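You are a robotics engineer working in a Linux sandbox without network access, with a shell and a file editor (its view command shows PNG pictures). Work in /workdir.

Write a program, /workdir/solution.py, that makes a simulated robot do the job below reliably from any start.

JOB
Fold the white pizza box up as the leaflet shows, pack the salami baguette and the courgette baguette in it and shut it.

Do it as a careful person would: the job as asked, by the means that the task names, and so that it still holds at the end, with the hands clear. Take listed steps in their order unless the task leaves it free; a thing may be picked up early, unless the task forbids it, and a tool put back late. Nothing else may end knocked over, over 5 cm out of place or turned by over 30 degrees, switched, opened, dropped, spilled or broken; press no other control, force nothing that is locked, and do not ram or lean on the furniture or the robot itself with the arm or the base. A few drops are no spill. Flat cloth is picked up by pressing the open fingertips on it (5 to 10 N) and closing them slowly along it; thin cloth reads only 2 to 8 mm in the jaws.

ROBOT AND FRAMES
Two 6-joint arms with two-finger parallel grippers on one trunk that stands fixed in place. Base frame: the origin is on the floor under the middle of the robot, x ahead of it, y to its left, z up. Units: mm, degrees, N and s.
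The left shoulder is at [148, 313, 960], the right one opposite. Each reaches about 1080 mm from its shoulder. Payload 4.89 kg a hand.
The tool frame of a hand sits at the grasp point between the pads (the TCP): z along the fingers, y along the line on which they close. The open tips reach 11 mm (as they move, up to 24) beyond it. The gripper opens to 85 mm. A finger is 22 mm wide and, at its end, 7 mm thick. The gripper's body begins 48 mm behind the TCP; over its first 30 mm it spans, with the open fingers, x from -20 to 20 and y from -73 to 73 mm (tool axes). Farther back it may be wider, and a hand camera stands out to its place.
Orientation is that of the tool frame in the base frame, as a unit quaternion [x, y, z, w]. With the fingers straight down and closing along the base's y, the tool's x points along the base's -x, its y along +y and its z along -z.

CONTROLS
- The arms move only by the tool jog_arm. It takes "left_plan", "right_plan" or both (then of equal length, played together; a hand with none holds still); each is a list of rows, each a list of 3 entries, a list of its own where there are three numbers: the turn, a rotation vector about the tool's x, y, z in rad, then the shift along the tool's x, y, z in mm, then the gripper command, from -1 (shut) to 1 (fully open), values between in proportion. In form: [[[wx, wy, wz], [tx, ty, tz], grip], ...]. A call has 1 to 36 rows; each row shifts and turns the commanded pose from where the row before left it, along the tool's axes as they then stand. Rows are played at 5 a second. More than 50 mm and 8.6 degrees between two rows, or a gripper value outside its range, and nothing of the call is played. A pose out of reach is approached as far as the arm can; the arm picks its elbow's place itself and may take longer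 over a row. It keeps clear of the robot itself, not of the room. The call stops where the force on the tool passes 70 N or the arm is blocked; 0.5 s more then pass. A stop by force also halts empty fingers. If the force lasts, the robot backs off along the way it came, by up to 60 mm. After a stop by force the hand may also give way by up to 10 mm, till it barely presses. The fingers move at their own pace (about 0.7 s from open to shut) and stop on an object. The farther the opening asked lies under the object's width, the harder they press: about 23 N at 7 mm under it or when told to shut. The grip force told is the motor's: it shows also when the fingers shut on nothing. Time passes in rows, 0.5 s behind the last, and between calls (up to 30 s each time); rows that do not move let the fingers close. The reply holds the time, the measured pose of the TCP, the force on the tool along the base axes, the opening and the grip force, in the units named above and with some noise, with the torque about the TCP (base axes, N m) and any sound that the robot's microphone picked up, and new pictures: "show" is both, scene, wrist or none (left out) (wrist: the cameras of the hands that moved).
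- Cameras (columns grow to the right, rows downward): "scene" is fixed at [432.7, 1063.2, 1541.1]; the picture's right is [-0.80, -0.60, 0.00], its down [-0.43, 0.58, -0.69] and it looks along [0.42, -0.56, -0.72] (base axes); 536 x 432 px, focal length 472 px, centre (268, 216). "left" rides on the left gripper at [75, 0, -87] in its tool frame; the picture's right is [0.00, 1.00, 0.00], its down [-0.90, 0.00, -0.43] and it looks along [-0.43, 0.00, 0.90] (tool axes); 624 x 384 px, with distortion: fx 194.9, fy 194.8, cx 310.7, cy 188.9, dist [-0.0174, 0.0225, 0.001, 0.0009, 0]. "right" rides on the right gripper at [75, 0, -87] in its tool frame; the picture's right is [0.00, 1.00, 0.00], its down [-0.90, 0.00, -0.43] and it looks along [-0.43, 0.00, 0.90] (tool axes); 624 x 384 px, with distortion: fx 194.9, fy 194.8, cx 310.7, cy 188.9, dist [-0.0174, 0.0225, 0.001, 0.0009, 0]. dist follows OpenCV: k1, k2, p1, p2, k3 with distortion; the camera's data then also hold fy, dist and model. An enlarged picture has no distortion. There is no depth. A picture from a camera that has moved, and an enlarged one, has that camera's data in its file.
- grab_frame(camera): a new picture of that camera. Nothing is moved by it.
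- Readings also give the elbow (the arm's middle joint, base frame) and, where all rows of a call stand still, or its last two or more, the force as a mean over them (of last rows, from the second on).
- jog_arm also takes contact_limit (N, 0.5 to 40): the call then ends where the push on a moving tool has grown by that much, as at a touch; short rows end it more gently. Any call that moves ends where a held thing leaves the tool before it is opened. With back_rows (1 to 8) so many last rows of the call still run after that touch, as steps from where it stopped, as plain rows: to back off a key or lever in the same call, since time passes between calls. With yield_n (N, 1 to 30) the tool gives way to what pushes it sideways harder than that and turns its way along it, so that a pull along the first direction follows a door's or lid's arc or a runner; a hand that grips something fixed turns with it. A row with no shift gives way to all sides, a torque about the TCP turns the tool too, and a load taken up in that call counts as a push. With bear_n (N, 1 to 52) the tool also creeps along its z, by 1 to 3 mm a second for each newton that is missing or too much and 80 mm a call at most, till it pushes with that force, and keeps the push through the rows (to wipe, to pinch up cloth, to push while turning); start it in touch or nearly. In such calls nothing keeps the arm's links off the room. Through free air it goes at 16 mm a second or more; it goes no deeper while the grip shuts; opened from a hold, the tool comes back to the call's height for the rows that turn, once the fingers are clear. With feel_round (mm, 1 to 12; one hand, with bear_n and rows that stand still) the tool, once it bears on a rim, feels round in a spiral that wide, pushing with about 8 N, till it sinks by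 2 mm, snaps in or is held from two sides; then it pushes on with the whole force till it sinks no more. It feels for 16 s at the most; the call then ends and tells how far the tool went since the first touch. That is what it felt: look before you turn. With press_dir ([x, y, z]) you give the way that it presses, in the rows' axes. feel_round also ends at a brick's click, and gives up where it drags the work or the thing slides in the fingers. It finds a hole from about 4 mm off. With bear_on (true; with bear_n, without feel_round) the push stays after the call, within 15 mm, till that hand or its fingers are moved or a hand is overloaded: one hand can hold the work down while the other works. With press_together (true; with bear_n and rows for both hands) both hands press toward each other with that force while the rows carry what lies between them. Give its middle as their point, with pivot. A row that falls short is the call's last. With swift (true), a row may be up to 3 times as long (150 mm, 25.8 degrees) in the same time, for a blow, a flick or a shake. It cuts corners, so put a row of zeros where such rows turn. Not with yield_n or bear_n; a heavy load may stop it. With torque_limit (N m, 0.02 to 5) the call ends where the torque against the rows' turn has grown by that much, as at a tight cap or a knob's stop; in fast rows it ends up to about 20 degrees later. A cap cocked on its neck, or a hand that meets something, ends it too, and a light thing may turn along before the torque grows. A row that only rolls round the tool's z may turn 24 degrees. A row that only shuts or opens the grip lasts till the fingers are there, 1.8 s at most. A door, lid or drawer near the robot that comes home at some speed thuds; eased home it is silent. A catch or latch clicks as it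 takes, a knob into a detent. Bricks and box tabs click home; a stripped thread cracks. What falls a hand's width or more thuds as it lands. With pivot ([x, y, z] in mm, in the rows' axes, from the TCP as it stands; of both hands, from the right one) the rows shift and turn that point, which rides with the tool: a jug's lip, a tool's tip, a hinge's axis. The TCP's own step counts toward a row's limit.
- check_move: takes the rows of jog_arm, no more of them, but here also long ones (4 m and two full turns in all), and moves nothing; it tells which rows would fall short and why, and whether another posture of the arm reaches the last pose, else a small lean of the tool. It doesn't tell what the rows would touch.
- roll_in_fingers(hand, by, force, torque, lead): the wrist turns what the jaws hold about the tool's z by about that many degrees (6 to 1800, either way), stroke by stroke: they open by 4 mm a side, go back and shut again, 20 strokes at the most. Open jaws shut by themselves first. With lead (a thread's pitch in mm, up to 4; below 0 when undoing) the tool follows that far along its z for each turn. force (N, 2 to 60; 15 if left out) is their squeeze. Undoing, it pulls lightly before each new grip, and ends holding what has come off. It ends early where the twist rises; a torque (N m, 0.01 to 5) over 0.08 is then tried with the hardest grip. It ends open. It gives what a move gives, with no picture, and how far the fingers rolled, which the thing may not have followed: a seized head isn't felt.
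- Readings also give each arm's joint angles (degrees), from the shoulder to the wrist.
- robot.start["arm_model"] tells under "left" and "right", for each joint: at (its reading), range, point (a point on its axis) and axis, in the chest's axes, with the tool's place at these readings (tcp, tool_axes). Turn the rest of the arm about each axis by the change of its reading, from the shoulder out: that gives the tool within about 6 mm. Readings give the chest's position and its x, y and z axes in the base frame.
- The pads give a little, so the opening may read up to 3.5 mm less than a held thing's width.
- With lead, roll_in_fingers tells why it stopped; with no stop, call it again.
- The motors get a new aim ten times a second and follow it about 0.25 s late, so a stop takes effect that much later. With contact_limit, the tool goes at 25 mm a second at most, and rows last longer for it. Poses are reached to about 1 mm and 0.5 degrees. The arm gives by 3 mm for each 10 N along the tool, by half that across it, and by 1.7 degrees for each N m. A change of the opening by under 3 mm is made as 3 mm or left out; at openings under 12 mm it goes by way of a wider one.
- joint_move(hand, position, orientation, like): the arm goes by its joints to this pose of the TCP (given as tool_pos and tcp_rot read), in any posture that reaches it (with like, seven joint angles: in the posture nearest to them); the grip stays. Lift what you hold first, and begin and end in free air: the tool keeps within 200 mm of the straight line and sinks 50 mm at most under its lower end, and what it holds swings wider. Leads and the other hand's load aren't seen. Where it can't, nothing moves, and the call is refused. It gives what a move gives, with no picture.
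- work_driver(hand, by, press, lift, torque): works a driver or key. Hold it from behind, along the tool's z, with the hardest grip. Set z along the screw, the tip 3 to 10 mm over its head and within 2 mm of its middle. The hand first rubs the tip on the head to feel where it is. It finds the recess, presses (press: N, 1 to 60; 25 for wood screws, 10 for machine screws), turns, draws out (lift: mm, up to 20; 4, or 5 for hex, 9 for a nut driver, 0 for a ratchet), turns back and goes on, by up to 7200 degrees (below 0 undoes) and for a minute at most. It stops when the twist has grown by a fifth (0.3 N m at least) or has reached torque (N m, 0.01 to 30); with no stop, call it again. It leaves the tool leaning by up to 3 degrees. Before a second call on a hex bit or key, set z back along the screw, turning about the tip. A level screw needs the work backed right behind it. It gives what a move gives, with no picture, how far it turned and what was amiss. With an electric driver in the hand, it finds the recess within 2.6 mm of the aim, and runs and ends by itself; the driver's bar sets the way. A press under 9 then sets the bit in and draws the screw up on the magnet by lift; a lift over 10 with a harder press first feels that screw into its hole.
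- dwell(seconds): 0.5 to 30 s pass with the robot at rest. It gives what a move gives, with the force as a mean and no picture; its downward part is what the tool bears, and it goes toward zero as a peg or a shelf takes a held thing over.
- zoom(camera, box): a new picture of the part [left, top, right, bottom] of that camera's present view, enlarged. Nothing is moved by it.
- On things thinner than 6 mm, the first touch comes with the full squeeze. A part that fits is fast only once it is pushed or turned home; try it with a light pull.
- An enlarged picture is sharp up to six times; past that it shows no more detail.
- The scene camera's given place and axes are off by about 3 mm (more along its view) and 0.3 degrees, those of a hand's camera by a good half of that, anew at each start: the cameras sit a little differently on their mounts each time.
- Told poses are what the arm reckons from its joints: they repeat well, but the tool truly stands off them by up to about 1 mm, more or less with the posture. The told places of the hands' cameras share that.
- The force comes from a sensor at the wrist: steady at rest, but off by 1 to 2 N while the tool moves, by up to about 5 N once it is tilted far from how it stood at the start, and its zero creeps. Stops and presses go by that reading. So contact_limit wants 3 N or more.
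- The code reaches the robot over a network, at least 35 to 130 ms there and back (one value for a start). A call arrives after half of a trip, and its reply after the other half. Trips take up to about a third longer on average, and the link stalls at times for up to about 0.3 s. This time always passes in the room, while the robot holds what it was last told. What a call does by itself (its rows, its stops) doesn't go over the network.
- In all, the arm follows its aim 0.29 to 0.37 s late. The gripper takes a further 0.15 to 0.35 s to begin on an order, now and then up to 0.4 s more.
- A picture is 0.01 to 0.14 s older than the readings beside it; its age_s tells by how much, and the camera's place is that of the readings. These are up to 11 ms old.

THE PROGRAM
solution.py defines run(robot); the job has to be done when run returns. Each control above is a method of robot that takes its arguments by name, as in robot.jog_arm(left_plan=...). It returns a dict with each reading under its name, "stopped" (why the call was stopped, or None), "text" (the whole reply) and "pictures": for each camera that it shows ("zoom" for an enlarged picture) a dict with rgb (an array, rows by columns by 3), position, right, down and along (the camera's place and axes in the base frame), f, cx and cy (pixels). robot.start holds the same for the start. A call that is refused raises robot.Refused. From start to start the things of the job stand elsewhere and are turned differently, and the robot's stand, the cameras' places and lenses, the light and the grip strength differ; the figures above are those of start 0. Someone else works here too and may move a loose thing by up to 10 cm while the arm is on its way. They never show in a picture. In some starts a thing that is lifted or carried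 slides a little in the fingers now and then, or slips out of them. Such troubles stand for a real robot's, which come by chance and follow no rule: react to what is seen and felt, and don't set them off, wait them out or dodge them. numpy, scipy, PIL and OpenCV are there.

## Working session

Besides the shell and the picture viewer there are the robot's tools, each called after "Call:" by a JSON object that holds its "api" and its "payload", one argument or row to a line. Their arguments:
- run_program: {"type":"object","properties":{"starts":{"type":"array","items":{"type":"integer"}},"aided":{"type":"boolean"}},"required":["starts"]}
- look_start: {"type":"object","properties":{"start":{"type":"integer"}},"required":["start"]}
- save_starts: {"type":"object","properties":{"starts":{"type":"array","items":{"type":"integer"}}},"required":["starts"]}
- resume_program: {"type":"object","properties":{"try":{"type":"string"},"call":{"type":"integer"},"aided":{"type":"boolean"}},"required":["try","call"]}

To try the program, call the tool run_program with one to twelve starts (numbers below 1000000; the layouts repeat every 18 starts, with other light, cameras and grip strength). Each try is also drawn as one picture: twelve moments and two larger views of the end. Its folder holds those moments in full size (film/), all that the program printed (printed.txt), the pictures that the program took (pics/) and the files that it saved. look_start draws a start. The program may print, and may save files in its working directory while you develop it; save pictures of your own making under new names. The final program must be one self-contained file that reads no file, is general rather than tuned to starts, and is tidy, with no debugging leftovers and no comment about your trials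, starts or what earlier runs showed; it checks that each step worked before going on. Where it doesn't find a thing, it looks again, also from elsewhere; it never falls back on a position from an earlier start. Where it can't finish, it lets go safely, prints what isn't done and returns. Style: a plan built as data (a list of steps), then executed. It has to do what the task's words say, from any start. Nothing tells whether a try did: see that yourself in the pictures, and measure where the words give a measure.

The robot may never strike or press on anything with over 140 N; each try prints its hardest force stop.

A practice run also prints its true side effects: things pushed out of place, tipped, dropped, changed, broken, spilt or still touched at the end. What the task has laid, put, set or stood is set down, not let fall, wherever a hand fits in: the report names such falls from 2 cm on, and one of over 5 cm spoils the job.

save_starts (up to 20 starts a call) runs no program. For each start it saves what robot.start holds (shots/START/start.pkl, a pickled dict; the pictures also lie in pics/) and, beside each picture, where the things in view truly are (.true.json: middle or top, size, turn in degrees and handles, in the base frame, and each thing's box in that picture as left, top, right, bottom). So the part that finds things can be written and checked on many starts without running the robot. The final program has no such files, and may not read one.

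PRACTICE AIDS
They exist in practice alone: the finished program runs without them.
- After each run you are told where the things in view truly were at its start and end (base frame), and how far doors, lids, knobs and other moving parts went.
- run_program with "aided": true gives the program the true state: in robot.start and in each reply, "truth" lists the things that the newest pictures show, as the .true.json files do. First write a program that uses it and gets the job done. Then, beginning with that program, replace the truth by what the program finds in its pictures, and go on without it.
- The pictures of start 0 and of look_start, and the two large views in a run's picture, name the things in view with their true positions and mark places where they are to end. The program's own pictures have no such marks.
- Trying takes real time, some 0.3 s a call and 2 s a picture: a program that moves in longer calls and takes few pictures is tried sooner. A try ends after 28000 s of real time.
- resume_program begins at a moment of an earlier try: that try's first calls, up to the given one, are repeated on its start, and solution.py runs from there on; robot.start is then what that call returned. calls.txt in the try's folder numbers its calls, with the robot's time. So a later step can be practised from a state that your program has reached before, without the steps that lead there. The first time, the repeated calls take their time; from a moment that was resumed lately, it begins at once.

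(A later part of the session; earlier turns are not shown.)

```bash
cd /workdir; cat src/d_job.py
```

```text
# ---------------------------------------------------------------- moving and holding the box

# Where the box lies for each part of the work: its distance from the table's edge, its y and its turn.
# What is gripped by its faces has to overhang the table, and what is pressed on has to lie on it.
# The second row is the change that keeps it in reach, for every 50 mm that the table stands beyond x = 600.
STATIONS = {
    "walls": ((65, 525, -30), (-20, 0, 0)),
    "lid": ((85, 460, 18), (-25, -12, 5)),
    "wing": ((118, 460, 0), (-5, 0, 0)),
    "filling": ((110, 455, 14), (-8, -5, 0)),
}
BOARD_REACH = (95, 70)  # how far round a baguette its board may reach, with a margin


def clear_y(job, places):
    """The least y at which the box is clear of the baguettes' board in all these places."""
    rim = np.vstack([apply(job.box.at((x, 0, yaw)).frame(name), EDGES[name].points)
                     for x, _, yaw in places for name in EDGES])
    boards = [np.linalg.inv(food.frame) for food in job.served]
    for y in max(place[1] for place in places) + np.arange(0, 100, 4):
        if not any(np.all(np.abs(apply(board, rim + y * Y)[:, :2]) < BOARD_REACH, axis=1).any() for board in boards):
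            break
    return y


def station(job, name):
    x, y, yaw = np.array([1, np.clip((job.edge - 600) / 50, 0, 1.3)]) @ STATIONS[name]
    return np.array([job.edge + x, clear_y(job, [(job.edge + x, y, yaw)]), yaw])


def lies_at(job, name):
    return np.all(np.abs(job.box.place - station(job, name)) < (12, 30, 5))


def slide(job, hand, goal, lift=0.0, pace=8):
    """Move the box, round the board, with a hand that has hold of it."""
    start = job.box.place
    lane = clear_y(job, np.linspace(start, goal, 7))
    keys = [start, goal]
    if lane > max(start[1], goal[1]):
        keys[1:1] = [np.array([x, lane, yaw]) for x, _, yaw in keys]
    counts = [int(np.abs((b - a) / (pace, pace, 2)).max()) + 1 for a, b in zip(keys, keys[1:])]
    hold = np.linalg.inv(job.box.base) @ hand.aim
    job.box = job.box.at(goal)
    hand.move([(raised(job.box.at(k).base @ hold, lift), None) for k in [start, *ramp(keys, counts)]]
              + [(job.box.base @ hold, None), STILL])


def pin_floor(job):
    """Press two fingertips of the left hand on the box's floor, which also tells the table's height."""
    hand, width = job.left, 50
    spot = job.box.base @ placed(DOWN, (15, 20, CARD - 0.5), (0, 0, tip(width)))
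    hand.reach(raised(spot, 14), width)
    if not hand.move([(raised(spot, -16), None, 1)], touch=4):
        raise Trouble("the left hand felt no box under it")
    height = hand.pose[2, 3] - spot[2, 3]
    job.box = Box(*job.box.place, job.box.z + height, job.box.angles)
    hand.move([(raised(spot, height - 6), None, 2), STILL])


def survey(job):
    job.right.travel(RIGHT_REST)
    job.box = job.search("blank", lambda picture: find_box(picture, job.box, turn=60, place=IN_SPACE))
    job.edge = job.search("table's edge", lambda picture: find_table_edge(picture, job.box.z), LOOKOUTS[1:])
    job.served = [job.find_food(name) for name in (SALAMI, COURGETTE)]


def calibrate(job):
    """Find how the camera sits on the hand. Its error cancels between two views turned opposite ways."""
    pin_floor(job)
    job.left.rise(60)
    box = job.box
    views = [job.view(box.place, box.yaw - 90), job.view(box.middle, box.yaw), job.view(box.place, box.yaw + 90)]
    fits = [find_box(picture, box, place=IN_SPACE) for picture in views]
    if None in fits or np.abs([fit.place - box.place for fit in fits]).max() > 20:
        raise Trouble("the views of the blank disagree")
    true = np.array([*(fits[0].place + fits[2].place)[:2] / 2, box.z])
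    job.mount = views[1].camera @ (true - fits[1].base[:3, 3])


def side_crease(box, name):
    return box.crease(name, -50)


def overhang(job):
    return job.edge - side_crease(job.box, "near").frame[0, 3]


def drag_blank(job):
    """Pull the flat blank under two fingertips until its near side overhangs the table."""
    x, y, yaw = job.box.place + (1.06 * (overhang(job) - 10), 0, 0)
    pin_floor(job)
    slide(job, job.left, np.array([x, clear_y(job, [(x, max(y, 530), yaw)]), yaw]), pace=4)
    job.left.rise(60)


def carry(job, name):
    """Move the box to a station by its near side."""
    job.free_right()
    hand, grasp = job.left, job.box.crease("near").pinch(job.box["near"], 24)
    hand.reach(backed(grasp, 45), 26)
    hand.move([(grasp, None, 8)])
    hand.grip(SHUT)
    hand.expect(1.5, 6, "side")
    slide(job, hand, station(job, name), lift=1)
    hand.let_go(24)


def vise(job):
    """The right hand grips the flat inner wall where it overhangs the table."""
    if job.hold != "vise":
        job.free_right()
        hand, grasp = job.right, job.box.base @ placed(rot(X, 90) @ DOWN, (-20, -168, CARD / 2), (0, 0, tip(CARD)))
        hand.travel(raised(backed(grasp, 100), 100), backed(grasp, 70), width=40)
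        hand.move([(grasp, None, 15)])
        job.hold = "vise"
        hand.grip(SHUT)
        hand.expect(1.5, 6, "inner wall")


def clamp(job):
    """The right hand grips the near side of the tray."""
    if job.hold != "clamp":
        job.free_right()
        hand = job.right
        grasp = placed(dipped(job.box, 45), apply(job.box.base, (-91.5, -47, 32)), (0, 0, tip(CARD)))
        hand.travel(raised(backed(grasp, 60), 80), raised(grasp, 35), width=30)
        hand.move([(grasp, None, 10)])
        job.hold = "clamp"
        hand.grip(SHUT)
        hand.expect(1.5, 8, "side wall")


def dipped(box, dip):
    """The right hand pointing at the front wall, dipping by an angle."""
    return box.base[:3, :3] @ rot(X, 90 - dip) @ rot(Z, 90) @ DOWN


def on_wall_top(box, along, inset, dip):
    """The shut right fingers with their lower edge on top of the front wall, inset from its crease."""
    return placed(dipped(box, dip), apply(box.base, (along, inset - 96.5, WALL_TOP - 1)), (11, 0, tip(SHUT)))


# ---------------------------------------------------------------- folding

def sweep(hand, pose_at, keys, counts, width=None, **options):
    """Move through the poses that a function gives from key to key."""
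    return hand.move([(pose_at(*np.atleast_1d(k)), width) for k in ramp(keys, counts)], **options)


def overbend(hand, pose_at, start, peak, seconds):
    """Bend a gripped panel to a peak, hold it there, and ease it back to where it will rest."""
    rest = SET * peak
    sweep(hand, pose_at, [start, peak], [int(abs(peak - start) / 4) + 1])
    hand.wait(seconds)
    sweep(hand, pose_at, [peak, rest], [int((peak - rest) / 5) + 1])
    return rest


def take(hand, crease, angle, slope, radius):
    """Slide the jaws at a slope over a panel's free edge, and grip the panel at that slope."""
    overlap = crease.length - radius
    spread = overlap * sind(slope - angle) / cosd(slope - angle)
    width = max(spread + 14, 26)
    under = (crease.point(angle, crease.length, -1) - overlap * np.array([cosd(slope), 0, sind(slope)])
             + (width - spread - 6) / 2 * np.array([sind(slope), 0, -cosd(slope)]))
    astride, grasp = crease.jaws(slope, width, under, finger=1), crease.pinch(slope, radius)
    hand.reach(backed(astride, overlap + 10), width, above=25)
    hand.move([(astride, None, 10), STILL, (backed(grasp, tip(width) - tip(CARD)), None, 5), (grasp, SHUT)])
    hand.grip(SHUT)
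    hand.expect(1.5, 6, "card")


def fold_side(job, name):
    hand, angle, radius, crease = job.left, job.box[name], 22, side_crease(job.box, name)
    slope = max(angle, 40 if name == "near" else 54)
    if name == "far" and angle < 35:
        vise(job)
        flat, tilt = job.right.aim, job.box.base @ about(np.array([-91.5, 0, 0]), Y, -10) @ np.linalg.inv(job.box.base)
        job.right.move([(tilt @ flat, None)], turn=2.5)
        take(hand, crease.moved(tilt), angle, max(angle, slope - 10), radius)
        job.right.move([(flat, 30)] + [STILL] * 3)
        job.hold = "open"
        hand.move([(crease.pinch(slope, radius), None, 8)])
    else:
        take(hand, crease, angle, slope, radius)
    rest = overbend(hand, lambda a: crease.pinch(a, radius), slope, 149, 15)
    hand.let_go(24)
    job.box = job.box.bent(**{name: rest})


def fold_ear(job, name):
    vise(job)
    hand, panel = job.left, PANELS[name]
    side, end = np.sign(panel.hinge[0]), panel.out[1]
    hold = placed(axes(-end * Z, -side * X), (side * 119.5, end * 137.2, CARD / 2), (0, 0, tip(CARD)))

    def pinch(angle):
        return job.box.bent(**{name: angle}).frame(name) @ hold

    start = job.box[name]
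    hand.reach(backed(pinch(start), 40), 26)
    hand.move([(pinch(start), None, 12)])
    hand.grip(SHUT)
    hand.expect(1.5, 6, "ear")
    rest = overbend(hand, pinch, start, 152, 10)
    hand.let_go(14, 50)
    job.box = job.box.bent(**{name: rest})


def crease_inner_wall(job):
    """Bend the inner wall's crease first, or the front wall would roll over at the other crease alone."""
    job.free_right()
    crease, angle = job.box.crease("inner", -10), job.box["inner"]
    slope = max(angle, 40)
    take(job.left, crease, angle, slope, 21)
    overbend(job.left, lambda a: crease.pinch(a, 21), slope, 90, 3)
    job.left.let_go(30)
    job.box = job.box.bent(inner=45)


def on_inner_wall(front, top, inner, radius):
    """A point in the middle of the inner wall's card, in the frame of the front wall's crease."""
    angles, lengths = np.cumsum([front, top, inner]), (PANELS["front"].length, PANELS["top"].length, radius)
    return np.array([cosd(angles) @ lengths, 0, CARD / 2 + sind(angles) @ lengths])


def roll_front_wall(job):
    """The right hand pushes the front wall up, the left one squeezes the inner wall down over the ears,
    and the right one presses the tabs home."""
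    left, right = job.left, job.right
    job.free_right()
    pin_floor(job)
    pushed, squeezed = job.box.crease("front", -55), job.box.crease("front", 35)

    def push(front, top, inner, dip, gap=0.0):
        top, inner, radius = (top, inner, 22) if job.box["top"] + job.box["inner"] < 85 else (0, 0, -17)
        angle = front + top + inner
        outward = np.array([sind(angle), 0, -cosd(angle)])
        point = apply(pushed.frame, on_inner_wall(front, top, inner, radius) + (5.5 + gap) * outward)
        return placed(dipped(job.box, dip), point, (7 * np.clip(-4 * cosd(angle - dip), -1, 1), 0, tip(SHUT) - 4))

    def squeeze(angle):
        top = np.interp(angle, (235, 260, 270), (13, 50, 60))
        point = on_inner_wall(90, top, angle - 90 - top, 33) + CARD / 2 * np.array([sind(angle), 0, -cosd(angle)])
        slope = np.interp(angle, (180, 225), (78, 90))
        width = np.interp(angle, (180, 205), (8, 0)) + (CARD / 2 - point[0]) / sind(slope)
        return squeezed.jaws(slope, width, point, finger=-1), width

    keys = [(0, 0, 48, 0), (25, 6, 60, 0), (55, 8, 68, 0), (93, 10, 76, 15), (94, 13, 82, 26)]
    keys = [k for k in [keys[0], *ramp(keys, (8, 8, 10, 4))] if k[0] > min(job.box["front"], 90) - 10]
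    start = push(*keys[0], gap=8)
    right.travel(raised(backed(start, 80), 80), backed(start, 40), width=SHUT)
    job.hold = "thumb"
    right.move([(start, None, 15)])
    job.loose = branch("front")
    right.move([(push(*k), None) for k in keys[1:]])
    left.rise(100)
    astride = squeezed.jaws(78, 48, (-34, 0, 59), finger=-1)
    left.travel(raised(astride, 40), width=48)
    left.move([(astride, None, 10), (raised(astride, -5), None, 3), STILL])
    right.move([(backed(raised(right.aim, 20), 20), None, 5)])
    left.move([squeeze(a) for a in np.linspace(186, 270, 25)[1:]])
    left.settle()
    left.expect(5, 13, "rolled wall")
    job.box = job.box.bent(front=90, top=90, inner=90)
    lacking = job.edge + 25 - apply(job.box.base, (-50, -93, 0))[0]
    slide(job, left, job.box.place + (*job.box.base[:2, 0] * lacking / job.box.base[0, 0], 0))
    touch = on_wall_top(job.box, -50, 7.5, 26)
    right.move([(raised(touch, 15), None, 10), (raised(touch, 6), None, 5)])
    right.sounds, unloaded = "", right.wait(1)
    for depth in range(6, 46, 3):
        right.move([(raised(touch, -depth), None, 2), STILL], give=50)
        if np.linalg.norm(right.wait(0.5) - unloaded) > (38 if "click" in right.sounds else 55):
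            break
    right.wait(5)
    job.clicked = "click" in right.sounds
    right.move([(raised(touch, 15), None, 4)])
    job.free_right()
    left.let_go(30)


def catch(hand, crease_at, radius, slope, heights, swing=0):
    """Push the lid down with one fingertip on a panel of it, then shut the other finger under that panel."""
    low = crease_at(heights[1])
    width = (low.length + 8 - radius) / sind(slope)
    pinned = low.jaws(slope, width, low.point(0, radius, 1), -1, swing)

    def pin(angle):
        return pose(p=apply(crease_at(angle).frame, low.point(0, radius, 1))
                    - apply(low.frame, low.point(0, radius, 1))) @ pinned

    hand.reach(raised(pin(heights[0]), 10), width, above=25)
    sweep(hand, pin, [heights[0] + 1, heights[1]], [8])
    hand.move([(low.jaws(slope, 2 * width / 3, low.point(slope / 3, radius, 1), -1, swing), SHUT),
               (low.jaws(slope, CARD, low.point(slope, radius, 1), -1, swing), SHUT)])
    hand.grip(SHUT)
    hand.expect(1.5, 6, "card")


def raise_lid(job):
    """Stand the back wall and the lid up by the near wing, which works their creases in."""
    job.loose = ["back", "flap", "near wing", "far wing"]
    clamp(job)
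    hand, box, slope, radius, swing = job.left, job.box, 40, 17, 25

    def wing(back, lid=0):
        return box.bent(back=back, lid=lid).crease("near wing", -5)

    def pinch(back, lid):
        return wing(back, lid).pinch(slope, radius, swing)

    catch(hand, wing, radius, slope, (box["back"] + 10, 0.7), swing)
    sweep(hand, pinch, [(0.7, 0), (20, 10), (88, 10)], (6, 18))
    hand.wait(2)
    sweep(hand, pinch, [(88, 10), (40, 0)], [10])
    hand.let_go(30)
    job.box = box.bent(back=32)


def fold_lid_panel(job, name, along, radius, slope, low, high, peak):
    """Fold a wing or the flap, with the lid pushed down to low degrees for the grip and at high for the bend."""
    clamp(job)
    hand, box = job.left, job.box

    def crease_at(back):
        return box.bent(back=back, lid=0).crease(name, along)

    def pinch(angle):
        return crease_at(np.interp(angle, (slope, 95), (low, high))).pinch(angle, radius)

    if box[name] < 35:
        catch(hand, crease_at, radius, slope, (box["back"] + box["lid"] + 5, low))
        start = slope
    else:
        start = max(box[name], slope)
        crease = box.crease(name, along)
        take(hand, crease, box[name], start, radius)
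        hand.move([(pinch(start), None, 8)], turn=3)
    rest = overbend(hand, pinch, start, peak, 6)
    hand.move([(crease_at(max(high, 20)).pinch(rest, radius), None, 10)], turn=3)
    hand.let_go(20)
    job.box = box.bent(**{name: rest})


def press_wing(job, name):
    """With the lid on the table, press a standing wing over by its edge, farther than a grip can bend it."""
    clamp(job)
    hand, box, side = job.left, job.box, PANELS[name].out[0]
    start, peak, lifted = box[name], 163, box["back"] + box["lid"] + 4

    def on_edge(back, angle, depth):
        crease = box.bent(back=back, lid=0).crease(name)
        point = crease.point(angle, crease.length) + (0, 0, CARD / 2 * abs(cosd(angle)) - depth)
        lean = rot(Y, side * np.interp(angle, (60, 115), (18, 0)))
        return placed(box.base[:3, :3] @ lean @ DOWN, apply(crease.frame, point), (3 * side, 0, tip(SHUT)))

    hand.reach(on_edge(lifted, start, -20), SHUT)
    sweep(hand, on_edge, [(lifted, start, -20), (lifted, start, 0), (0, start, 0), (0, start, 3.5)], (2, 8, 2))
    sweep(hand, on_edge, [(0, start, 3.5), (0, 100, 3.5), (0, peak, 2)], (8, 16))
    hand.wait(10)
    sweep(hand, on_edge, [(0, peak, 1), (0, 108, 0), (lifted, 105, -5)], (9, 6))
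    hand.rise(30)
    job.box = box.bent(**{name: SET * peak})


# ---------------------------------------------------------------- packing and shutting

def pick(job, name):
    """Take a baguette gently by its sides. Returns the turn of the hand against the box."""
    hand, wide = job.left, 72
    food = job.find_food(name)
    for _ in range(3):
        turn = wrap(food.yaw - job.box.yaw, 180)
        above = placed(rot(Z, job.box.yaw + turn) @ DOWN, apply(food.frame, (0, 0, FOOD[2] + 20)), (0, 0, tip(wide)))
        hand.reach(above, wide, above=60)
        aimed, food = food, job.glance_at_food(name)
        if np.hypot(food.x - aimed.x, food.y - aimed.y) < 5 and abs(wrap(food.yaw - aimed.yaw, 180)) < 8:
            break
    else:
        raise Trouble("it does not lie still")
    hand.move([(raised(above, -12), None, 6)])
    if not hand.move([(raised(above, -FOOD[2] - 40), None, 1)], touch=3.5):
        raise Trouble("the left hand felt nothing under it")
    if hand.pose[2, 3] - tip(wide) > job.box.z + FOOD[2] - 3:
        raise Trouble("a finger came down on top of something")
    hand.move([(raised(hand.aim, tip(FOOD[1]) - tip(wide) + 4), None, 3)])
    for width in FOOD[1] - np.arange(1, 9):
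        hand.grip(width + 5)
        hand.grip(width)
        if hand.squeeze() > 2:
            job.carrying = True
            return turn
    raise Trouble("the fingers felt nothing between them")


def pack(job, name):
    def check_hold():
        if hand.squeeze() < 0.8:
            job.carrying = False
            raise Trouble("it is not in the fingers")

    job.free_right()
    hand, box = job.left, job.box
    side = -next(iter(job.packed.values()), -1)
    turn = pick(job, name)
    goal = box.base @ placed(rot(Z, np.copysign(90, turn)) @ DOWN, (40 * side, 0, CARD + 3), (0, 0, tip(FOOD[1])))
    height = box.z + WALL_TOP + 18 + tip(FOOD[1])
    hand.rise(height - hand.aim[2, 3])
    check_hold()
    hand.travel(raised(goal, height - goal[2, 3]), pace=20)
    job.food[name] = Food(*goal[:2, 3], box.yaw + 90, box.z + CARD)
    check_hold()
    if hand.move([(raised(goal, 12), None, 3)], touch=4):
        raise Trouble("it does not go in")
    hand.move([(goal, None, 3), STILL])
    hand.grip(FOOD[1] + 8)
    job.carrying = False
    hand.rise(80)


def shut_lid(job):
    """The left hand brings the lid over and steers its flap in behind the front wall; the right holds the tray."""
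    left, right, box = job.left, job.right, job.box
    across, span = 20, 58

    def hook(back, lid, reach, tilt, width):
        """One finger behind the lid, reaching that far past its end. It gets under it off the table's edge."""
        kept, x = max(box["lid"] - lid, 0), np.interp(back + lid, (10, 60), (-60, across))
        frame, R = box.bent(back=back - kept, lid=lid + kept).frame("lid"), box.base[:3, :3] @ rot(X, -tilt) @ DOWN
        if back + lid < 90:
            return placed(R, apply(frame, (x, 329.5, 0)), (0, width / 2, tip(width) - reach)), width
        return placed(R, apply(frame, (x, 329.5 - reach, 0)), (0, width / 2, tip(width))), width

    def lift(angle):
        lid = np.interp(angle, (0, 70), (0, 10))
        return hook(angle - lid, lid, 16, np.clip(90 - angle, 0, 45), 70)

    def fork(lid, flap):
        """One fingertip on the lid and the other on the flap."""
        shape = box.bent(back=88, lid=lid, flap=flap)
        upper, lower = apply(shape.frame("lid"), (across, 328 - span, 0)), apply(shape.frame("flap"), (across, 350, 0))
        width = np.linalg.norm(upper - lower)
        way = (upper - lower) / width
        return placed(axes(way, np.cross(way, box.base[:3, 0])), (upper + lower) / 2, (0, 0, tip(width))), width

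    def tilt_of(M):
        return np.degrees(np.arcsin(-box.base[:3, 1] @ M[:3, 2]))

    def follow(way, **options):
        if left.move(way + [STILL], touch=14, **options):
            raise Trouble("the lid jams")

    job.free_right()
    rising = [lift(angle) for angle in np.linspace(box["back"] + box["lid"] - 2, 98, 28)]
    under = rising[0][0]
    left.travel(box.base @ pose(DOWN, (0, 280, 290)), width=70)
    left.reach(backed(under, 40), 70, above=50)
    touch = on_wall_top(box, -83, 2.5, 32)
    right.travel(raised(backed(touch, 60), 80), raised(touch, 15), width=SHUT)
    job.hold = "thumb"
    right.move([(raised(touch, 5), None, 5), (raised(touch, -10), None, 3)])
    job.box, job.loose = box.bent(back=48, lid=45), ["back", "lid"]
    left.move([(under, None, 10)] + rising)
    flap = box["flap"] - 6
    gripping, guiding = fork(62, flap), fork(83, 118)
    keys = [(10, 16, 0, 70), (22, 30, 35, 85), (35, span, 42, 85), (60, span, 25, 85), (62, span, tilt_of(gripping[0]), 85)]
    left.move([hook(88, *k) for k in ramp(keys, (8, 8, 8, 4))] + [gripping, STILL, STILL], turn=4)
    follow([fork(*k) for k in ramp([(62, flap), (64, 78), (72, 118), (83, 118)], (5, 14, 10))])
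    keys = [(83, span, tilt_of(guiding[0]), guiding[1]), (83, span, 5, 85), (92, span, 3, 85)]
    left.move([hook(88, *k) for k in ramp(keys[:2], [6])] + [STILL] * 2)
    right.move([(raised(touch, 8), None, 5)])
    job.free_right()
    follow([hook(88, *k) for k in ramp(keys[1:], [6])])
    left.move([(raised(left.aim, -5), None, 2), STILL, STILL, (raised(left.aim, 10), None, 3)])
    left.rise(60)
    job.box = box.bent(back=88, lid=93, flap=87)


def press_lid(job):
    hand, width = job.left, 50
    spot = job.box.base @ placed(rot(Z, -90) @ DOWN, (0, -50, WALL_TOP), (0, 0, tip(width)))
    hand.reach(raised(spot, 45), width)
    hand.move([(raised(spot, -10), None, 2), STILL], touch=15)
    hand.rise(60)
    job.box = job.box.bent(back=88, lid=93)
```

```bash
cd /workdir; cat src/e_plan.py; cat dev/shim.py dev/resume.py dev/state.py; cat /tmp/s.py /tmp/r.py
```

```text
# ---------------------------------------------------------------- the plan

Step = namedtuple("Step", "what done station do args")


def rests(name, low, high):
    return lambda job: low <= job.box[name] <= high


def all_found(job):
    return bool(job.served)


def calibrated(job):
    return job.mount.any()


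def side_overhangs(job):
    return -4 < overhang(job) < 30


def wall_locked(job):
    return job.clicked and job.box["front"] > 80


def packed(name):
    return lambda job: name in job.packed


def lid_past(angle):
    return lambda job: job.box["back"] + job.box["lid"] > angle


PLAN = [
    Step("find the blank, the table's edge and the baguettes", all_found, None, survey, ()),
    Step("measure the table's height and the camera's place", calibrated, None, calibrate, ()),
    Step("bring the blank to the table's edge", side_overhangs, None, drag_blank, ()),
    Step("fold the near side up", rests("near", 85, 95), None, fold_side, ("near",)),
    Step("fold the far side up", rests("far", 85, 95), "walls", fold_side, ("far",)),
    *[Step(f"fold the {ear} in", rests(ear, 88 if "front" in ear else 83, 102), "walls", fold_ear, (ear,))
      for ear in ("far front ear", "far back ear", "near back ear", "near front ear")],
    Step("crease the inner wall", rests("inner", 35, 100), "walls", crease_inner_wall, ()),
    Step("fold the front wall up and roll it over into its slots", wall_locked, "walls", roll_front_wall, ()),
    Step("raise the back wall and the lid", rests("back", 15, 60), "lid", raise_lid, ()),
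    Step("fold the near wing", rests("near wing", 55, 110), "lid", fold_lid_panel, ("near wing", 0, 15, 45, 15, 25, 127)),
    Step("fold the far wing", rests("far wing", 55, 110), "lid", fold_lid_panel, ("far wing", 15, 13, 55, 12, 25, 127)),
    Step("fold the flap", rests("flap", 58, 80), "lid", fold_lid_panel, ("flap", 0, 20, 50, 10, 4, 118)),
    Step("press the far wing square", rests("far wing", 91, 110), "lid", press_wing, ("far wing",)),
    Step("press the near wing square", rests("near wing", 91, 110), "wing", press_wing, ("near wing",)),
    Step("pack the salami baguette", packed(SALAMI), "filling", pack, (SALAMI,)),
    Step("pack the courgette baguette", packed(COURGETTE), "filling", pack, (COURGETTE,)),
    Step("shut the lid and tuck its flap in", lid_past(170), "filling", shut_lid, ()),
    Step("press the lid home", lid_past(178), None, press_lid, ()),
]
TRIES = 6


def carry_out(job, step):
    """Do a step at its station until its test is passed, looking again after every move."""
    for _ in range(TRIES):
        if step.done(job):
            return
        try:
            if step.station and not lies_at(job, step.station):
                carry(job, step.station)
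            else:
                step.do(job, *step.args)
        except Trouble as trouble:
            print(f"Trying to {step.what}: {trouble}.")
            job.let_go()
        job.look()
    if not step.done(job):
        raise Trouble(f"could not {step.what}")


def run(robot):
    job, pending = Job(robot), list(PLAN)
    try:
        while pending:
            carry_out(job, pending[0])
            pending.pop(0)
        print("The box is folded, packed and shut.")
    except (Trouble, robot.Refused) as trouble:
        print(f"Stopped: {trouble}. Not done: {'; '.join(step.what for step in pending)}.")
    job.let_go()

# ================= dev shim: logging only (truth is logged, never used)
import pickle, builtins
TN={'left side':'near','right side':'far','left front ear':'near front ear','left back ear':'near back ear','right front ear':'far front ear','right back ear':'far back ear','front wall':'front','wall top':'top','inner wall':'inner','back wall':'back','lid':'lid','lid flap':'flap','left lid wing':'near wing','right lid wing':'far wing'}
FIX={}; TRUTH={}; LOG=open('log.txt','w'); FRESH=set(); CLOCK=[0]; LAST=[None]
def note(r):
    CLOCK[0]=r.get('clock',CLOCK[0])
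    for t in r.get('truth',[]) or []:
        n=t['name'].replace('white pizza box ',''); TRUTH[n]=t; FRESH.add(n)
    return r
def print(*a): builtins.print(*a,file=LOG,flush=True); (str(a[0]).startswith(('Try','Stop','The box')) and builtins.print(str(a[0])[:150]))
class Spy:
    def __init__(s,r): s._r=r; s.start=note(r.start); s.Refused=r.Refused; s.n=0
    def __getattr__(s,k):
        f=getattr(s._r,k)
        def g(**kw):
            r=note(f(**kw)); s.n+=1
            if k=='zoom': LAST[0]=r['pictures']['zoom']
            if r.get('stopped') and 'held thing' not in r['stopped']: print('   [%d] STOP'%s.n,r['stopped'][:70])
            if k=='dwell' and 46<r['left_grip_width']<52: print('   [%d] w'%s.n,r['left_grip_width'],r['left_gripper_force'],r['left_mean force'])
            if k=='dwell' and kw['seconds']==10 and r['left_grip_width']>12: print('   [%d] squeeze'%s.n,r['left_grip_width'],r['left_gripper_force'],r['left_mean force'])
            for q in r:
                if 'reach' in q or q=='heard': print('   [%d]'%s.n,q,r[q])
            return r
        return g
def true_box(z=740):
    t=TRUTH['white pizza box']; ds=[]
    for n,sg in (('left side',(0,1)),('right side',(0,-1)),('front wall',(-1,0)),('back wall',(1,0))):
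        if n in FRESH:
            a=TRUTH[n]['axis']; ds.append(wrap(np.degrees(np.arctan2(a[1],a[0])-np.arctan2(sg[1],sg[0]))-t['yaw']))
    return Box(*t['centre'][:2],t['yaw']+(np.clip(np.mean(ds),-.5,.5) if ds else 0),z,{v:float(TRUTH[k]['now']) if k in TRUTH else FIX.get(v,0.) for k,v in TN.items()})
def short(n): return ''.join(w[0] for w in n.split()) if ' ' in n else n
def tup(b): return (b.x,b.y,b.yaw,b.z,b.angles)
_snap,_look=Job.snap,Job.look
def t_snap(job,window):
    FRESH.clear(); p=_snap(job,window)
    d=dict(kind={156:'box',84:'wide',130:'food'}.get(window[0],'other'),pic=dict(LAST[0]),truth=dict(TRUTH),fresh=set(FRESH),box=tup(true_box()) if 'white pizza box' in TRUTH else None,prior=tup(job.box),loose=job.loose,mount=job.mount,edge=job.edge,hold=job.hold,clicked=job.clicked,served=[tuple(f) for f in job.served],food={n:tuple(f) for n,f in job.food.items()},packed=dict(job.packed),clock=CLOCK[0])
    pickle.dump(d,open('look_%03d.pkl'%job.robot.n,'wb')); return p
def t_look(job):
    _look(job); b=job.box; t=true_box() if 'white pizza box' in TRUTH else None
    print('[%d] t=%.0f (%.1f %.1f %.1f z%.1f)'%(job.robot.n,CLOCK[0],b.x,b.y,b.yaw,b.z),'err %.1f %.1f %.1f'%tuple(b.place-t.place) if t else '',
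          ' '.join('%s=%.0f'%(short(n),b[n])+('/%.0f'%t[n] if t and abs(t[n]-b[n])>2.5 else '') for n in dict.fromkeys(list(job.loose)+['top']) if abs(b[n])>4 or t and abs(t[n])>4),*[n[0] for n in job.packed])
Job.snap,Job.look=t_snap,t_look
_expect=Hand.expect
def t_expect(h,lo,hi,what): print('   [%d] holds'%h.robot.n,h.side,what,h.width); _expect(h,lo,hi,what)
Hand.expect=t_expect
_run=run
def run(robot): _run(Spy(robot))

# ---- resume helper
def resume_at(first,S,last=None):
    global PLAN
    k=[i for i,s in enumerate(PLAN) if first in s.what][0]
    e=None if last is None else [i for i,s in enumerate(PLAN) if last in s.what][0]+1
    PLAN=PLAN[k:e]; init=Job.__init__
    def again(job,robot):
        init(job,robot); job.box=Box(*S['prior']); job.mount=np.array(S['mount'])
        for q in ('loose','edge','hold','clicked','packed'): setattr(job,q,S[q])
        job.served=[Food(*f) for f in S['served']]; job.food={n:Food(*f) for n,f in S['food'].items()}
        if job.hold in ('vise','clamp'): job.right.opening=SHUT
        job.look()
    Job.__init__=again
SHOTS=[]
def shot(job,cam,box,tag):
    from PIL import Image
    im=job.robot.zoom(camera=cam,box=[int(v) for v in box])['pictures']['zoom']['rgb']
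    im=cv2.resize(im,(400,int(400*im.shape[0]/im.shape[1])),interpolation=cv2.INTER_AREA)
    im=np.ascontiguousarray(np.pad(im[:320],((0,max(0,320-len(im))),(0,0),(0,0))))
    cv2.putText(im,tag,(4,14),0,.5,(255,0,0),1); SHOTS.append(im)
    ims=SHOTS+[0*im]*(-len(SHOTS)%4)
    Image.fromarray(np.vstack([np.hstack(ims[i:i+4]) for i in range(0,len(ims),4)])).save('shots.png')
def trace(when,chunk=3,cam='left',box=(160,40,464,280),names=('back','lid','flap','near wing','far wing')):
    """log truth between chunks of the moves chosen by when(hand,way,options)"""
    plain=Hand.move
    def move(hand,way,**kw):
        if not when(hand,way,kw): return plain(hand,way,**kw)
        for i in range(0,len(way),chunk):
            r=plain(hand,way[i:i+chunk],**kw); F=hand.reply[hand.side+'_ft_force']
            shot(hand,cam,box,str(len(SHOTS))); b=true_box()
            print(len(SHOTS)-1,'wp',i+chunk,'F',F,'err',np.round(hand.pose[:3,3]-hand.aim[:3,3],1),'w',hand.width,'(%.0f %.0f %.1f)'%tuple(b.place),' '.join('%s=%.0f'%(n,b[n]) for n in names))
            if r: return r
        return False
    Hand.move=move

import sys
CASES={}
def caller(*names): return lambda h,w,k: any(sys._getframe(i).f_code.co_name in names for i in (2,3))
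_run2=run
def run(robot):
    c=robot.start['clock']; CASES[min(CASES,key=lambda t:abs(t-c))](); _run2(robot)
import pickle,sys,json,numpy as np
k=pickle.load(open('/workdir/runs/%s/look_%03d.pkl'%(sys.argv[1],int(sys.argv[2])),'rb'))
print('S%s_%s='%(sys.argv[1].split('start')[1],sys.argv[2]),json.loads(json.dumps({q:k[q] for q in 'prior mount loose edge hold clicked packed served food'.split()},default=lambda a:np.asarray(a).tolist())))
S3604_176= {'prior': [659.6545767763126, 526.5989436111989, -29.60048109424985, 739.1715416809235, {'front': 0.0, 'top': 0.0, 'inner': 45, 'back': 0.0, 'lid': 0.0, 'flap': 0.0, 'near': 86.1366714712285, 'near front ear': 91.12395122101557, 'near back ear': 88.10731575152288, 'near wing': 0.0, 'far': 86.55761089336845, 'far front ear': 91.56338136845436, 'far back ear': 88.58728960203676, 'far wing': 0.0}], 'mount': [3.5981967922834768, 1.3451289961029094, -1.6948617658390952], 'loose': ['near', 'near front ear', 'near back ear', 'far', 'far front ear', 'far back ear', 'inner'], 'edge': 595.2, 'hold': None, 'clicked': False, 'packed': {}, 'served': [[791.982830564, 152.8797538639947, 126.0, 749.0870778599734], [869.3948478965856, 199.24559400981417, 118.0, 749.0870778599734]], 'food': {'salami baguette': [791.982830564, 152.8797538639947, 126.0, 749.0870778599734], 'courgette baguette': [869.3948478965856, 199.24559400981417, 118.0, 749.0870778599734]}}
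S3601_410= {'prior': [706.6748864389086, 455.6354478443307, 14.027398677241212, 739.9715416809236, {'front': 90.0, 'top': 90.0, 'inner': 90.0, 'back': -0.2885705695223441, 'lid': 0.0, 'flap': 67.45580605874922, 'near': 90.0, 'near front ear': 90.0, 'near back ear': 90.0, 'near wing': 97.15788755060294, 'far': 90.0, 'far front ear': 90.0, 'far back ear': 90.0, 'far wing': 96.8061359727809}], 'mount': [2.0703214529574003, -1.5938875342211676, 0.3445311416563296], 'loose': ['back', 'flap', 'near wing', 'far wing'], 'edge': 597.5, 'hold': None, 'clicked': True, 'packed': {'salami baguette': 1.0}, 'served': [[807.4870590338369, 180.8229102720619, 46.0, 753.5792561911243], [868.3761672604522, 115.69741400916172, 40.0, 753.5792561911243]], 'food': {'salami baguette': [743.0589597432154, 469.0647845603471, 104.0, 742.9715416809236], 'courgette baguette': [667.8676892795236, 445.940013422263, 104.02739867724121, 742.9715416809236]}}
S3610_399= {'prior': [707.8666514946483, 455.62726333500933, 14.008262521339178, 739.4715416809236, {'front': 90.0, 'top': 90.0, 'inner': 90.0, 'back': -1.8514489357378325, 'lid': 0.0, 'flap': 60.087025510789026, 'near': 90.0, 'near front ear': 90.0, 'near back ear': 90.0, 'near wing': 95.72396055708764, 'far': 90.0, 'far front ear': 90.0, 'far back ear': 90.0, 'far wing': 96.27282914490961}], 'mount': [-0.09797397190725013, -1.378368471951804, -1.0492003760350217], 'loose': ['back', 'flap', 'near wing', 'far wing'], 'edge': 597.8, 'hold': None, 'clicked': True, 'packed': {}, 'served': [[699.398241639429, 117.98851132649426, 96.0, 751.6195792854636], [789.6016119592398, 121.06261057139773, 88.0, 751.6195792854636]], 'food': {'salami baguette': [746.677084657265, 465.30973604243576, 104.00826252133918, 742.4715416809236], 'courgette baguette': [789.6016119592398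, 121.06261057139773, 88.0, 751.6195792854636]}}
S3604_200= {'prior': [660.1290855124304, 526.9694097399632, -29.537733302941593, 739.4715416809236, {'front': 0.0, 'top': 0.0, 'inner': 43.62643250485732, 'back': 0.0, 'lid': 0.0, 'flap': 0.0, 'near': 86.08779645532647, 'near front ear': 91.36323515787872, 'near back ear': 86.95655480789371, 'near wing': 0.0, 'far': 86.39908977579312, 'far front ear': 91.5315764183608, 'far back ear': 88.51094227501103, 'far wing': 0.0}], 'mount': [3.5981967922834768, 1.3451289961029094, -1.6948617658390952], 'loose': ['front', 'top', 'inner'], 'edge': 595.2, 'hold': None, 'clicked': False, 'packed': {}, 'served': [[791.982830564, 152.8797538639947, 126.0, 749.0870778599734], [869.3948478965856, 199.24559400981417, 118.0, 749.0870778599734]], 'food': {'salami baguette': [791.982830564, 152.8797538639947, 126.0, 749.0870778599734], 'courgette baguette': [869.3948478965856, 199.24559400981417, 118.0, 749.0870778599734]}}
S3601_428= {'prior': [704.7427252111329, 455.2498819172831, 14.022997599503366, 739.9715416809236, {'front': 90.0, 'top': 90.0, 'inner': 90.0, 'back': 48, 'lid': 45, 'flap': 67.01787575587339, 'near': 90.0, 'near front ear': 90.0, 'near back ear': 90.0, 'near wing': 97.08445522255032, 'far': 90.0, 'far front ear': 90.0, 'far back ear': 90.0, 'far wing': 96.34714645728192}], 'mount': [2.0703214529574003, -1.5938875342211676, 0.3445311416563296], 'loose': ['back', 'lid'], 'edge': 597.5, 'hold': None, 'clicked': True, 'packed': {'salami baguette': 1.0, 'courgette baguette': -1.0}, 'served': [[807.4870590338369, 180.8229102720619, 46.0, 753.5792561911243], [868.3761672604522, 115.69741400916172, 40.0, 753.5792561911243]], 'food': {'salami baguette': [740.4515049737563, 468.5987004133752, 102.0, 742.9715416809236], 'courgette baguette':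 [665.479967813048, 444.9234781520989, 104.0, 742.9715416809236]}}
def a():
    global TRIES; TRIES=1
    resume_at('roll it over',S3604_176,last='roll it over')
    trace(lambda h,w,k: h.side=='left' and len(w)==24 and sys._getframe(2).f_code.co_name=='roll_front_wall',chunk=4,names=('front','top','inner','near','far','near front ear','far front ear'))
def b():
    global TRIES; TRIES=1
    resume_at('shut the lid',S3601_410,last='shut the lid')
    trace(lambda h,w,k: h.side=='left' and sys._getframe(2).f_code.co_name in ('shut_lid','follow') and len(w)>5,chunk=5,box=(100,20,524,330))
def c():
    resume_at('pack the cour',S3610_399)
CASES.update({440:a,967.1:b,966.6:c})
```

```bash
cd /workdir; ls runs | tail -20; ls runs/054_start3600 | head -30; cat runs/054_start3600/log.txt; cat dev/vis.py
```

```text
047_start13
047_start3
048_start1803
048_start1805
048_start1813
049_start1803
049_start1805
049_start1813
050_start1803
051_start1803
052_start1803
053_start1803
054_start3600
054_start3601
054_start3604
054_start3606
054_start3609
054_start3610
055_start3604
056_start3601
calls.txt
film
film.png
log.txt
look_004.pkl
look_007.pkl
look_010.pkl
look_013.pkl
look_016.pkl
look_024.pkl
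look_027.pkl
look_030.pkl
look_033.pkl
look_043.pkl
look_057.pkl
look_069.pkl
look_090.pkl
look_113.pkl
look_128.pkl
look_143.pkl
look_158.pkl
look_176.pkl
look_229.pkl
look_232.pkl
look_235.pkl
look_238.pkl
look_241.pkl
look_244.pkl
look_256.pkl
look_275.pkl
[16] t=23 (843.0 473.0 8.6 z738.9)  
   [19] STOP stopped in row 17 (left hand): the force on the tool changed by as muc
[33] t=60 (844.0 475.7 8.6 z739.5)  
   [36] STOP stopped in row 18 (left hand): the force on the tool changed by as muc
[43] t=88 (688.0 513.9 5.7 z739.3)  
[57] t=136 (685.5 512.9 5.6 z739.3)  near=88 nfe=-12 nbe=-13
[69] t=162 (661.6 524.4 -29.8 z739.3)  near=87 nfe=-12 nbe=-13
[90] t=222 (661.2 525.9 -29.6 z739.3)  near=87 nfe=-12 nbe=-13 far=88 ffe=-13 fbe=-14
[113] t=282 (660.8 526.1 -29.5 z739.3)  near=86 nfe=-12 nbe=-13 far=87 ffe=90 fbe=-14
[128] t=325 (660.8 526.6 -29.2 z739.3)  near=86 nfe=-12 nbe=-13 far=85 ffe=90 fbe=90
[143] t=368 (661.1 525.7 -29.4 z739.3)  near=86 nfe=-12 nbe=89 far=85 ffe=91 fbe=89
[158] t=411 (659.8 526.7 -28.8 z739.3)  near=85 nfe=91 nbe=89 far=85 ffe=91 fbe=90
[176] t=450 (660.4 528.2 -28.9 z739.3)  near=86 nfe=91 nbe=89 far=85 ffe=91 fbe=89 inner=42
   [179] STOP stopped in row 18 (left hand): the force on the tool changed by as muc
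   [217] heard click, click
[244] t=579 (710.2 498.7 -27.3 z739.7)  front=90 top=90 inner=90
[256] t=606 (682.9 461.2 18.0 z739.7)  front=90 top=90 inner=90
[275] t=649 (684.5 461.1 17.9 z739.7)  back=31 flap=-6 nw=22 top=90
[291] t=687 (683.9 461.5 17.9 z739.7)  back=24 nw=73 top=90
[307] t=725 (683.9 460.8 18.2 z739.7)  back=19 nw=72 fw=72 top=90
[323] t=761 (683.6 461.1 18.0 z739.7)  back=11 flap=67 nw=73 fw=71 top=90
[333] t=795 (683.4 461.4 18.0 z739.7)  flap=67 nw=73 fw=96 top=90
[349] t=829 (715.3 459.7 -0.0 z739.7)  flap=68 nw=73 fw=96 top=90
[363] t=872 (716.0 459.5 0.3 z739.7)  flap=68 nw=97 fw=96 top=90
[379] t=905 (708.0 454.9 14.1 z739.7)  flap=68 nw=97 fw=96 top=90
   [388] STOP stopped in row 34 (left hand): the force on the tool changed by as muc
   [391] w 49.6 4.7 [-0.29, 0.43, 0.08]
   [392] w 49.6 5.1 [-0.28, 0.41, 0.11]
   [394] w 49.6 5.0 [-0.33, 0.15, -0.79]
   [396] w 49.6 5.0 [-0.11, -0.02, -0.61]
[404] t=956 (707.2 455.0 14.0 z739.7)  flap=68 nw=97 fw=96 top=90 s
   [413] STOP stopped in row 34 (left hand): the force on the tool changed by as muc
   [416] w 49.6 2.9 [-0.32, 0.26, 0.14]
   [417] w 49.6 2.9 [-0.28, 0.25, 0.16]
   [419] w 49.6 2.7 [-0.23, 0.14, -0.7]
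   [421] w 49.6 3.2 [-0.17, -0.11, -0.59]
[429] t=1007 (707.6 454.7 14.1 z739.7)  flap=67 nw=97 fw=96 top=90 s c
[449] t=1066 (706.3 462.2 14.6 z739.7)  back=87 lid=94 top=90 s c
The box is folded, packed and shut.
import pickle,glob,numpy as np,cv2,sys,time
from PIL import Image
def load(*files):
    G={}; exec(''.join(open('/workdir/src/'+f).read() for f in files),G); return G
def looks(run,kind=None):
    for f in sorted(glob.glob('/workdir/runs/%s/look_*.pkl'%run)):
        k=pickle.load(open(f,'rb')); k['file']=f; k['tag']=f.split('/')[-2]+'/'+f[-7:-4]
        if kind is None or k['kind'] in kind: yield k
def sheet(ims,cols,out,w=None):
    if w: ims=[cv2.resize(i,(w,int(w*i.shape[0]/i.shape[1])),interpolation=cv2.INTER_AREA) for i in ims]
    h=max(i.shape[0] for i in ims); W=max(i.shape[1] for i in ims)
    ims=[np.pad(i,((0,h-i.shape[0]),(0,W-i.shape[1]),(0,0))) for i in ims]; ims+=[0*ims[0]]*(-len(ims)%cols)
    Image.fromarray(np.vstack([np.hstack(ims[i:i+cols]) for i in range(0,len(ims),cols)])).save(out)
def lab(im,t):
    im=np.ascontiguousarray(im).copy(); cv2.putText(im,t,(4,16),0,.55,(255,0,0),2); return im
def proj(pic,P):
    d=np.asarray(P)-pic['position']; z=d@pic['along']
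    return np.stack([pic['cx']+pic['f']*(d@pic['right'])/z,pic['cy']+pic['f']*(d@pic['down'])/z],-1)
def overlay(G,pic,box,s=3,color=(255,0,0),im=None,zs=(1.5,)):
    im=cv2.resize(pic['rgb'],None,fx=s,fy=s,interpolation=cv2.INTER_CUBIC) if im is None else im
    for n,e in G['EDGES'].items():
        for z in zs:
            for u,v in proj(pic,G['apply'](box.frame(n),e.points[::2]+(0,0,z))):
                cv2.circle(im,(int((u+.5)*s),int((v+.5)*s)),1,color,-1)
    return im
def drawfit(G,pic,p,box,s=3):
    im=cv2.resize(pic['rgb'],None,fx=s,fy=s,interpolation=cv2.INTER_CUBIC)
    m=G['marks'](p,box,G['PANELS']); h=G['hidden'](p,box,m.points); e=G['evidence'](p,m)/(m.weight[:,0]+1e-9)
    for (u,v),hh,ee,w,kd in zip(m.pixels,h,e,m.weight[:,0],m.kind[:,0]):
        if w>.2 and not hh: cv2.circle(im,(int((u+.5)*s),int((v+.5)*s)),2,(255,0,0) if ee<.05 else (255,255,0) if ee<.35 else [(0,255,0),(0,255,255),(0,0,255)][int(kd)],-1)
    return im
def one(tag):
    r,n=tag.split('/'); k=pickle.load(open('/workdir/runs/%s/look_%s.pkl'%(r,n),'rb')); k['tag']=tag; return k
```

View /workdir/start0/pics/000_scene.png

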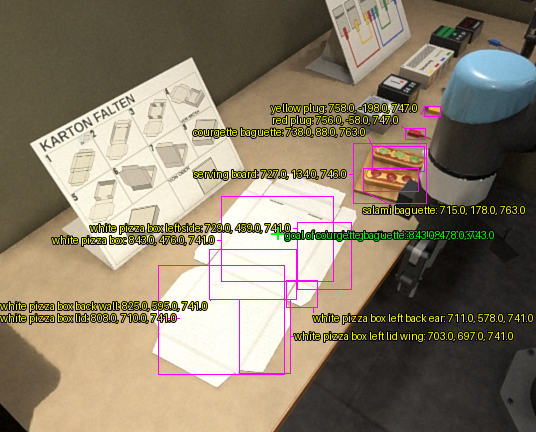

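```bash
cd /workdir; ls pics | head -30; ls /tmp/*.png | head -50; sed -n 195,232p runs/054_start3600/calls.txt | cut -c1-200; cat runs/054_start3604/log.txt | sed -n 12,60p; cat runs/055_start3604/log.txt
```

```text
m.png
/tmp/a.png
/tmp/blank.png
/tmp/g.png
/tmp/leaf.png
/tmp/m.png
/tmp/m0.png
/tmp/m1.png
/tmp/maps.png
195 498.7 s dwell
196 500.8 s jog_arm
197 501.8 s dwell
198 504.0 s jog_arm
199 505.5 s jog_arm
200 506.5 s dwell
201 507.9 s jog_arm
202 508.9 s dwell
203 510.2 s jog_arm
204 511.3 s dwell
205 512.5 s jog_arm
206 513.6 s dwell
207 514.9 s jog_arm
208 515.9 s dwell
209 517.2 s jog_arm
210 518.2 s dwell
211 519.5 s jog_arm
212 520.6 s dwell
213 521.8 s jog_arm
214 522.9 s dwell
215 524.1 s jog_arm
216 525.2 s dwell
217 527.0 s jog_arm
218 527.8 s jog_arm
219 528.9 s dwell
220 534.5 s dwell
221 537.9 s jog_arm
222 539.5 s jog_arm
223 543.4 s jog_arm
224 545.4 s jog_arm
225 546.5 s dwell
226 547.9 s jog_arm
227 550.8 s jog_arm
228 551.9 s dwell
229 551.9 s zoom
230 556.3 s jog_arm
231 557.4 s dwell
232 557.5 s zoom
[158] t=402 (659.7 526.6 -29.6 z739.2)  near=86 nfe=91 nbe=88 far=87 ffe=92 fbe=89
[176] t=440 (660.1 527.0 -29.5 z739.2)  near=86 nfe=91 nbe=87 far=86 ffe=92 fbe=89 inner=44
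   [179] STOP stopped in row 17 (left hand): the force on the tool changed by as muc
Trying to fold the front wall up and roll it over into its slots: the left hand holds no rolled wall: the fingers stand at 13.3 mm.
[200] t=496 (664.4 529.2 -30.8 z739.5)  front=53 top=24 inner=72
   [203] STOP stopped in row 17 (left hand): the force on the tool changed by as muc
   [242] STOP stopped in row 3 (right hand): the arm was blocked (forearm on somethi
Trying to fold the front wall up and roll it over into its slots: the right hand was stopped in row 3 (right hand): the arm was blocked (forearm on something outside); the commanded pose is now the measured one.
[250] t=584 (722.9 555.7 -24.5 z739.3)  front=7 top=40 inner=73
[262] t=608 (659.9 525.8 -29.8 z739.3)  top=43 inner=75
   [265] STOP stopped in row 18 (left hand): the force on the tool changed by as muc
   [302] STOP stopped in row 3 (right hand): the arm was blocked (forearm on somethi
Trying to fold the front wall up and roll it over into its slots: the right hand was stopped in row 3 (right hand): the arm was blocked (forearm on something outside); the commanded pose is now the measured one.
[313] t=704 (752.1 537.2 -36.9 z739.4)  front=32 top=15 inner=58
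[325] t=729 (659.7 525.5 -29.8 z739.4)  front=16 top=36 inner=71
   [328] STOP stopped in row 17 (left hand): the force on the tool changed by as muc
Trying to fold the front wall up and roll it over into its slots: the left hand holds no rolled wall: the fingers stand at 14.0 mm.
[347] t=783 (677.3 560.0 -30.6 z739.3)  front=36 top=15 inner=61
Stopped: could not fold the front wall up and roll it over into its slots. Not done: fold the front wall up and roll it over into its slots; raise the back wall and the lid; fold the near wing; fold the far wing; fold the flap; press the far wing square; press the near wing square; pack the salami baguette; pack the courgette baguette; shut the lid and tuck its flap in; press the lid home.
[3] t=443 (660.4 527.2 -29.6 z739.2) err -0.6 -0.8 -0.1 near=86 nfe=91 nbe=87/91 far=86 ffe=92 fbe=89 inner=43/0
   [6] STOP stopped in row 17 (left hand): the force on the tool changed by as muc
0 wp 4 F [-0.5, 0.4, 3.4] err [ 0.9 -0.1  1.1] w 36.0 (662 528 -29.4) front=89 top=9 inner=98 near=86 far=87 near front ear=90 far front ear=90
1 wp 8 F [0.9, -0.7, 3.3] err [ 0.  -0.7  0.7] w 32.4 (662 528 -29.4) front=88 top=9 inner=112 near=86 far=87 near front ear=90 far front ear=90
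2 wp 12 F [0.8, -0.8, 4.2] err [1.  0.3 1.8] w 26.4 (662 528 -29.4) front=89 top=9 inner=125 near=87 far=87 near front ear=89 far front ear=90
3 wp 16 F [1.0, 1.5, 7.1] err [1.1 0.9 3. ] w 22.0 (662 527 -29.5) front=90 top=11 inner=133 near=87 far=87 near front ear=90 far front ear=90
4 wp 20 F [2.2, 2.2, 10.8] err [2.  2.  4.9] w 20.4 (661 526 -29.5) front=90 top=17 inner=132 near=87 far=88 near front ear=90 far front ear=90
5 wp 24 F [2.5, 2.8, 10.5] err [1.9 1.2 5.1] w 17.2 (661 524 -29.5) front=90 top=30 inner=129 near=88 far=88 near front ear=90 far front ear=90
   [31] holds left rolled wall 13.3
Trying to fold the front wall up and roll it over into its slots: the left hand holds no rolled wall: the fingers stand at 13.3 mm.
[39] t=506 (666.3 527.0 -32.4 z739.4) err -0.7 -0.0 0.1 front=51 top=30/22 inner=71/76
Stopped: could not fold the front wall up and roll it over into its slots. Not done: fold the front wall up and roll it over into its slots.
```

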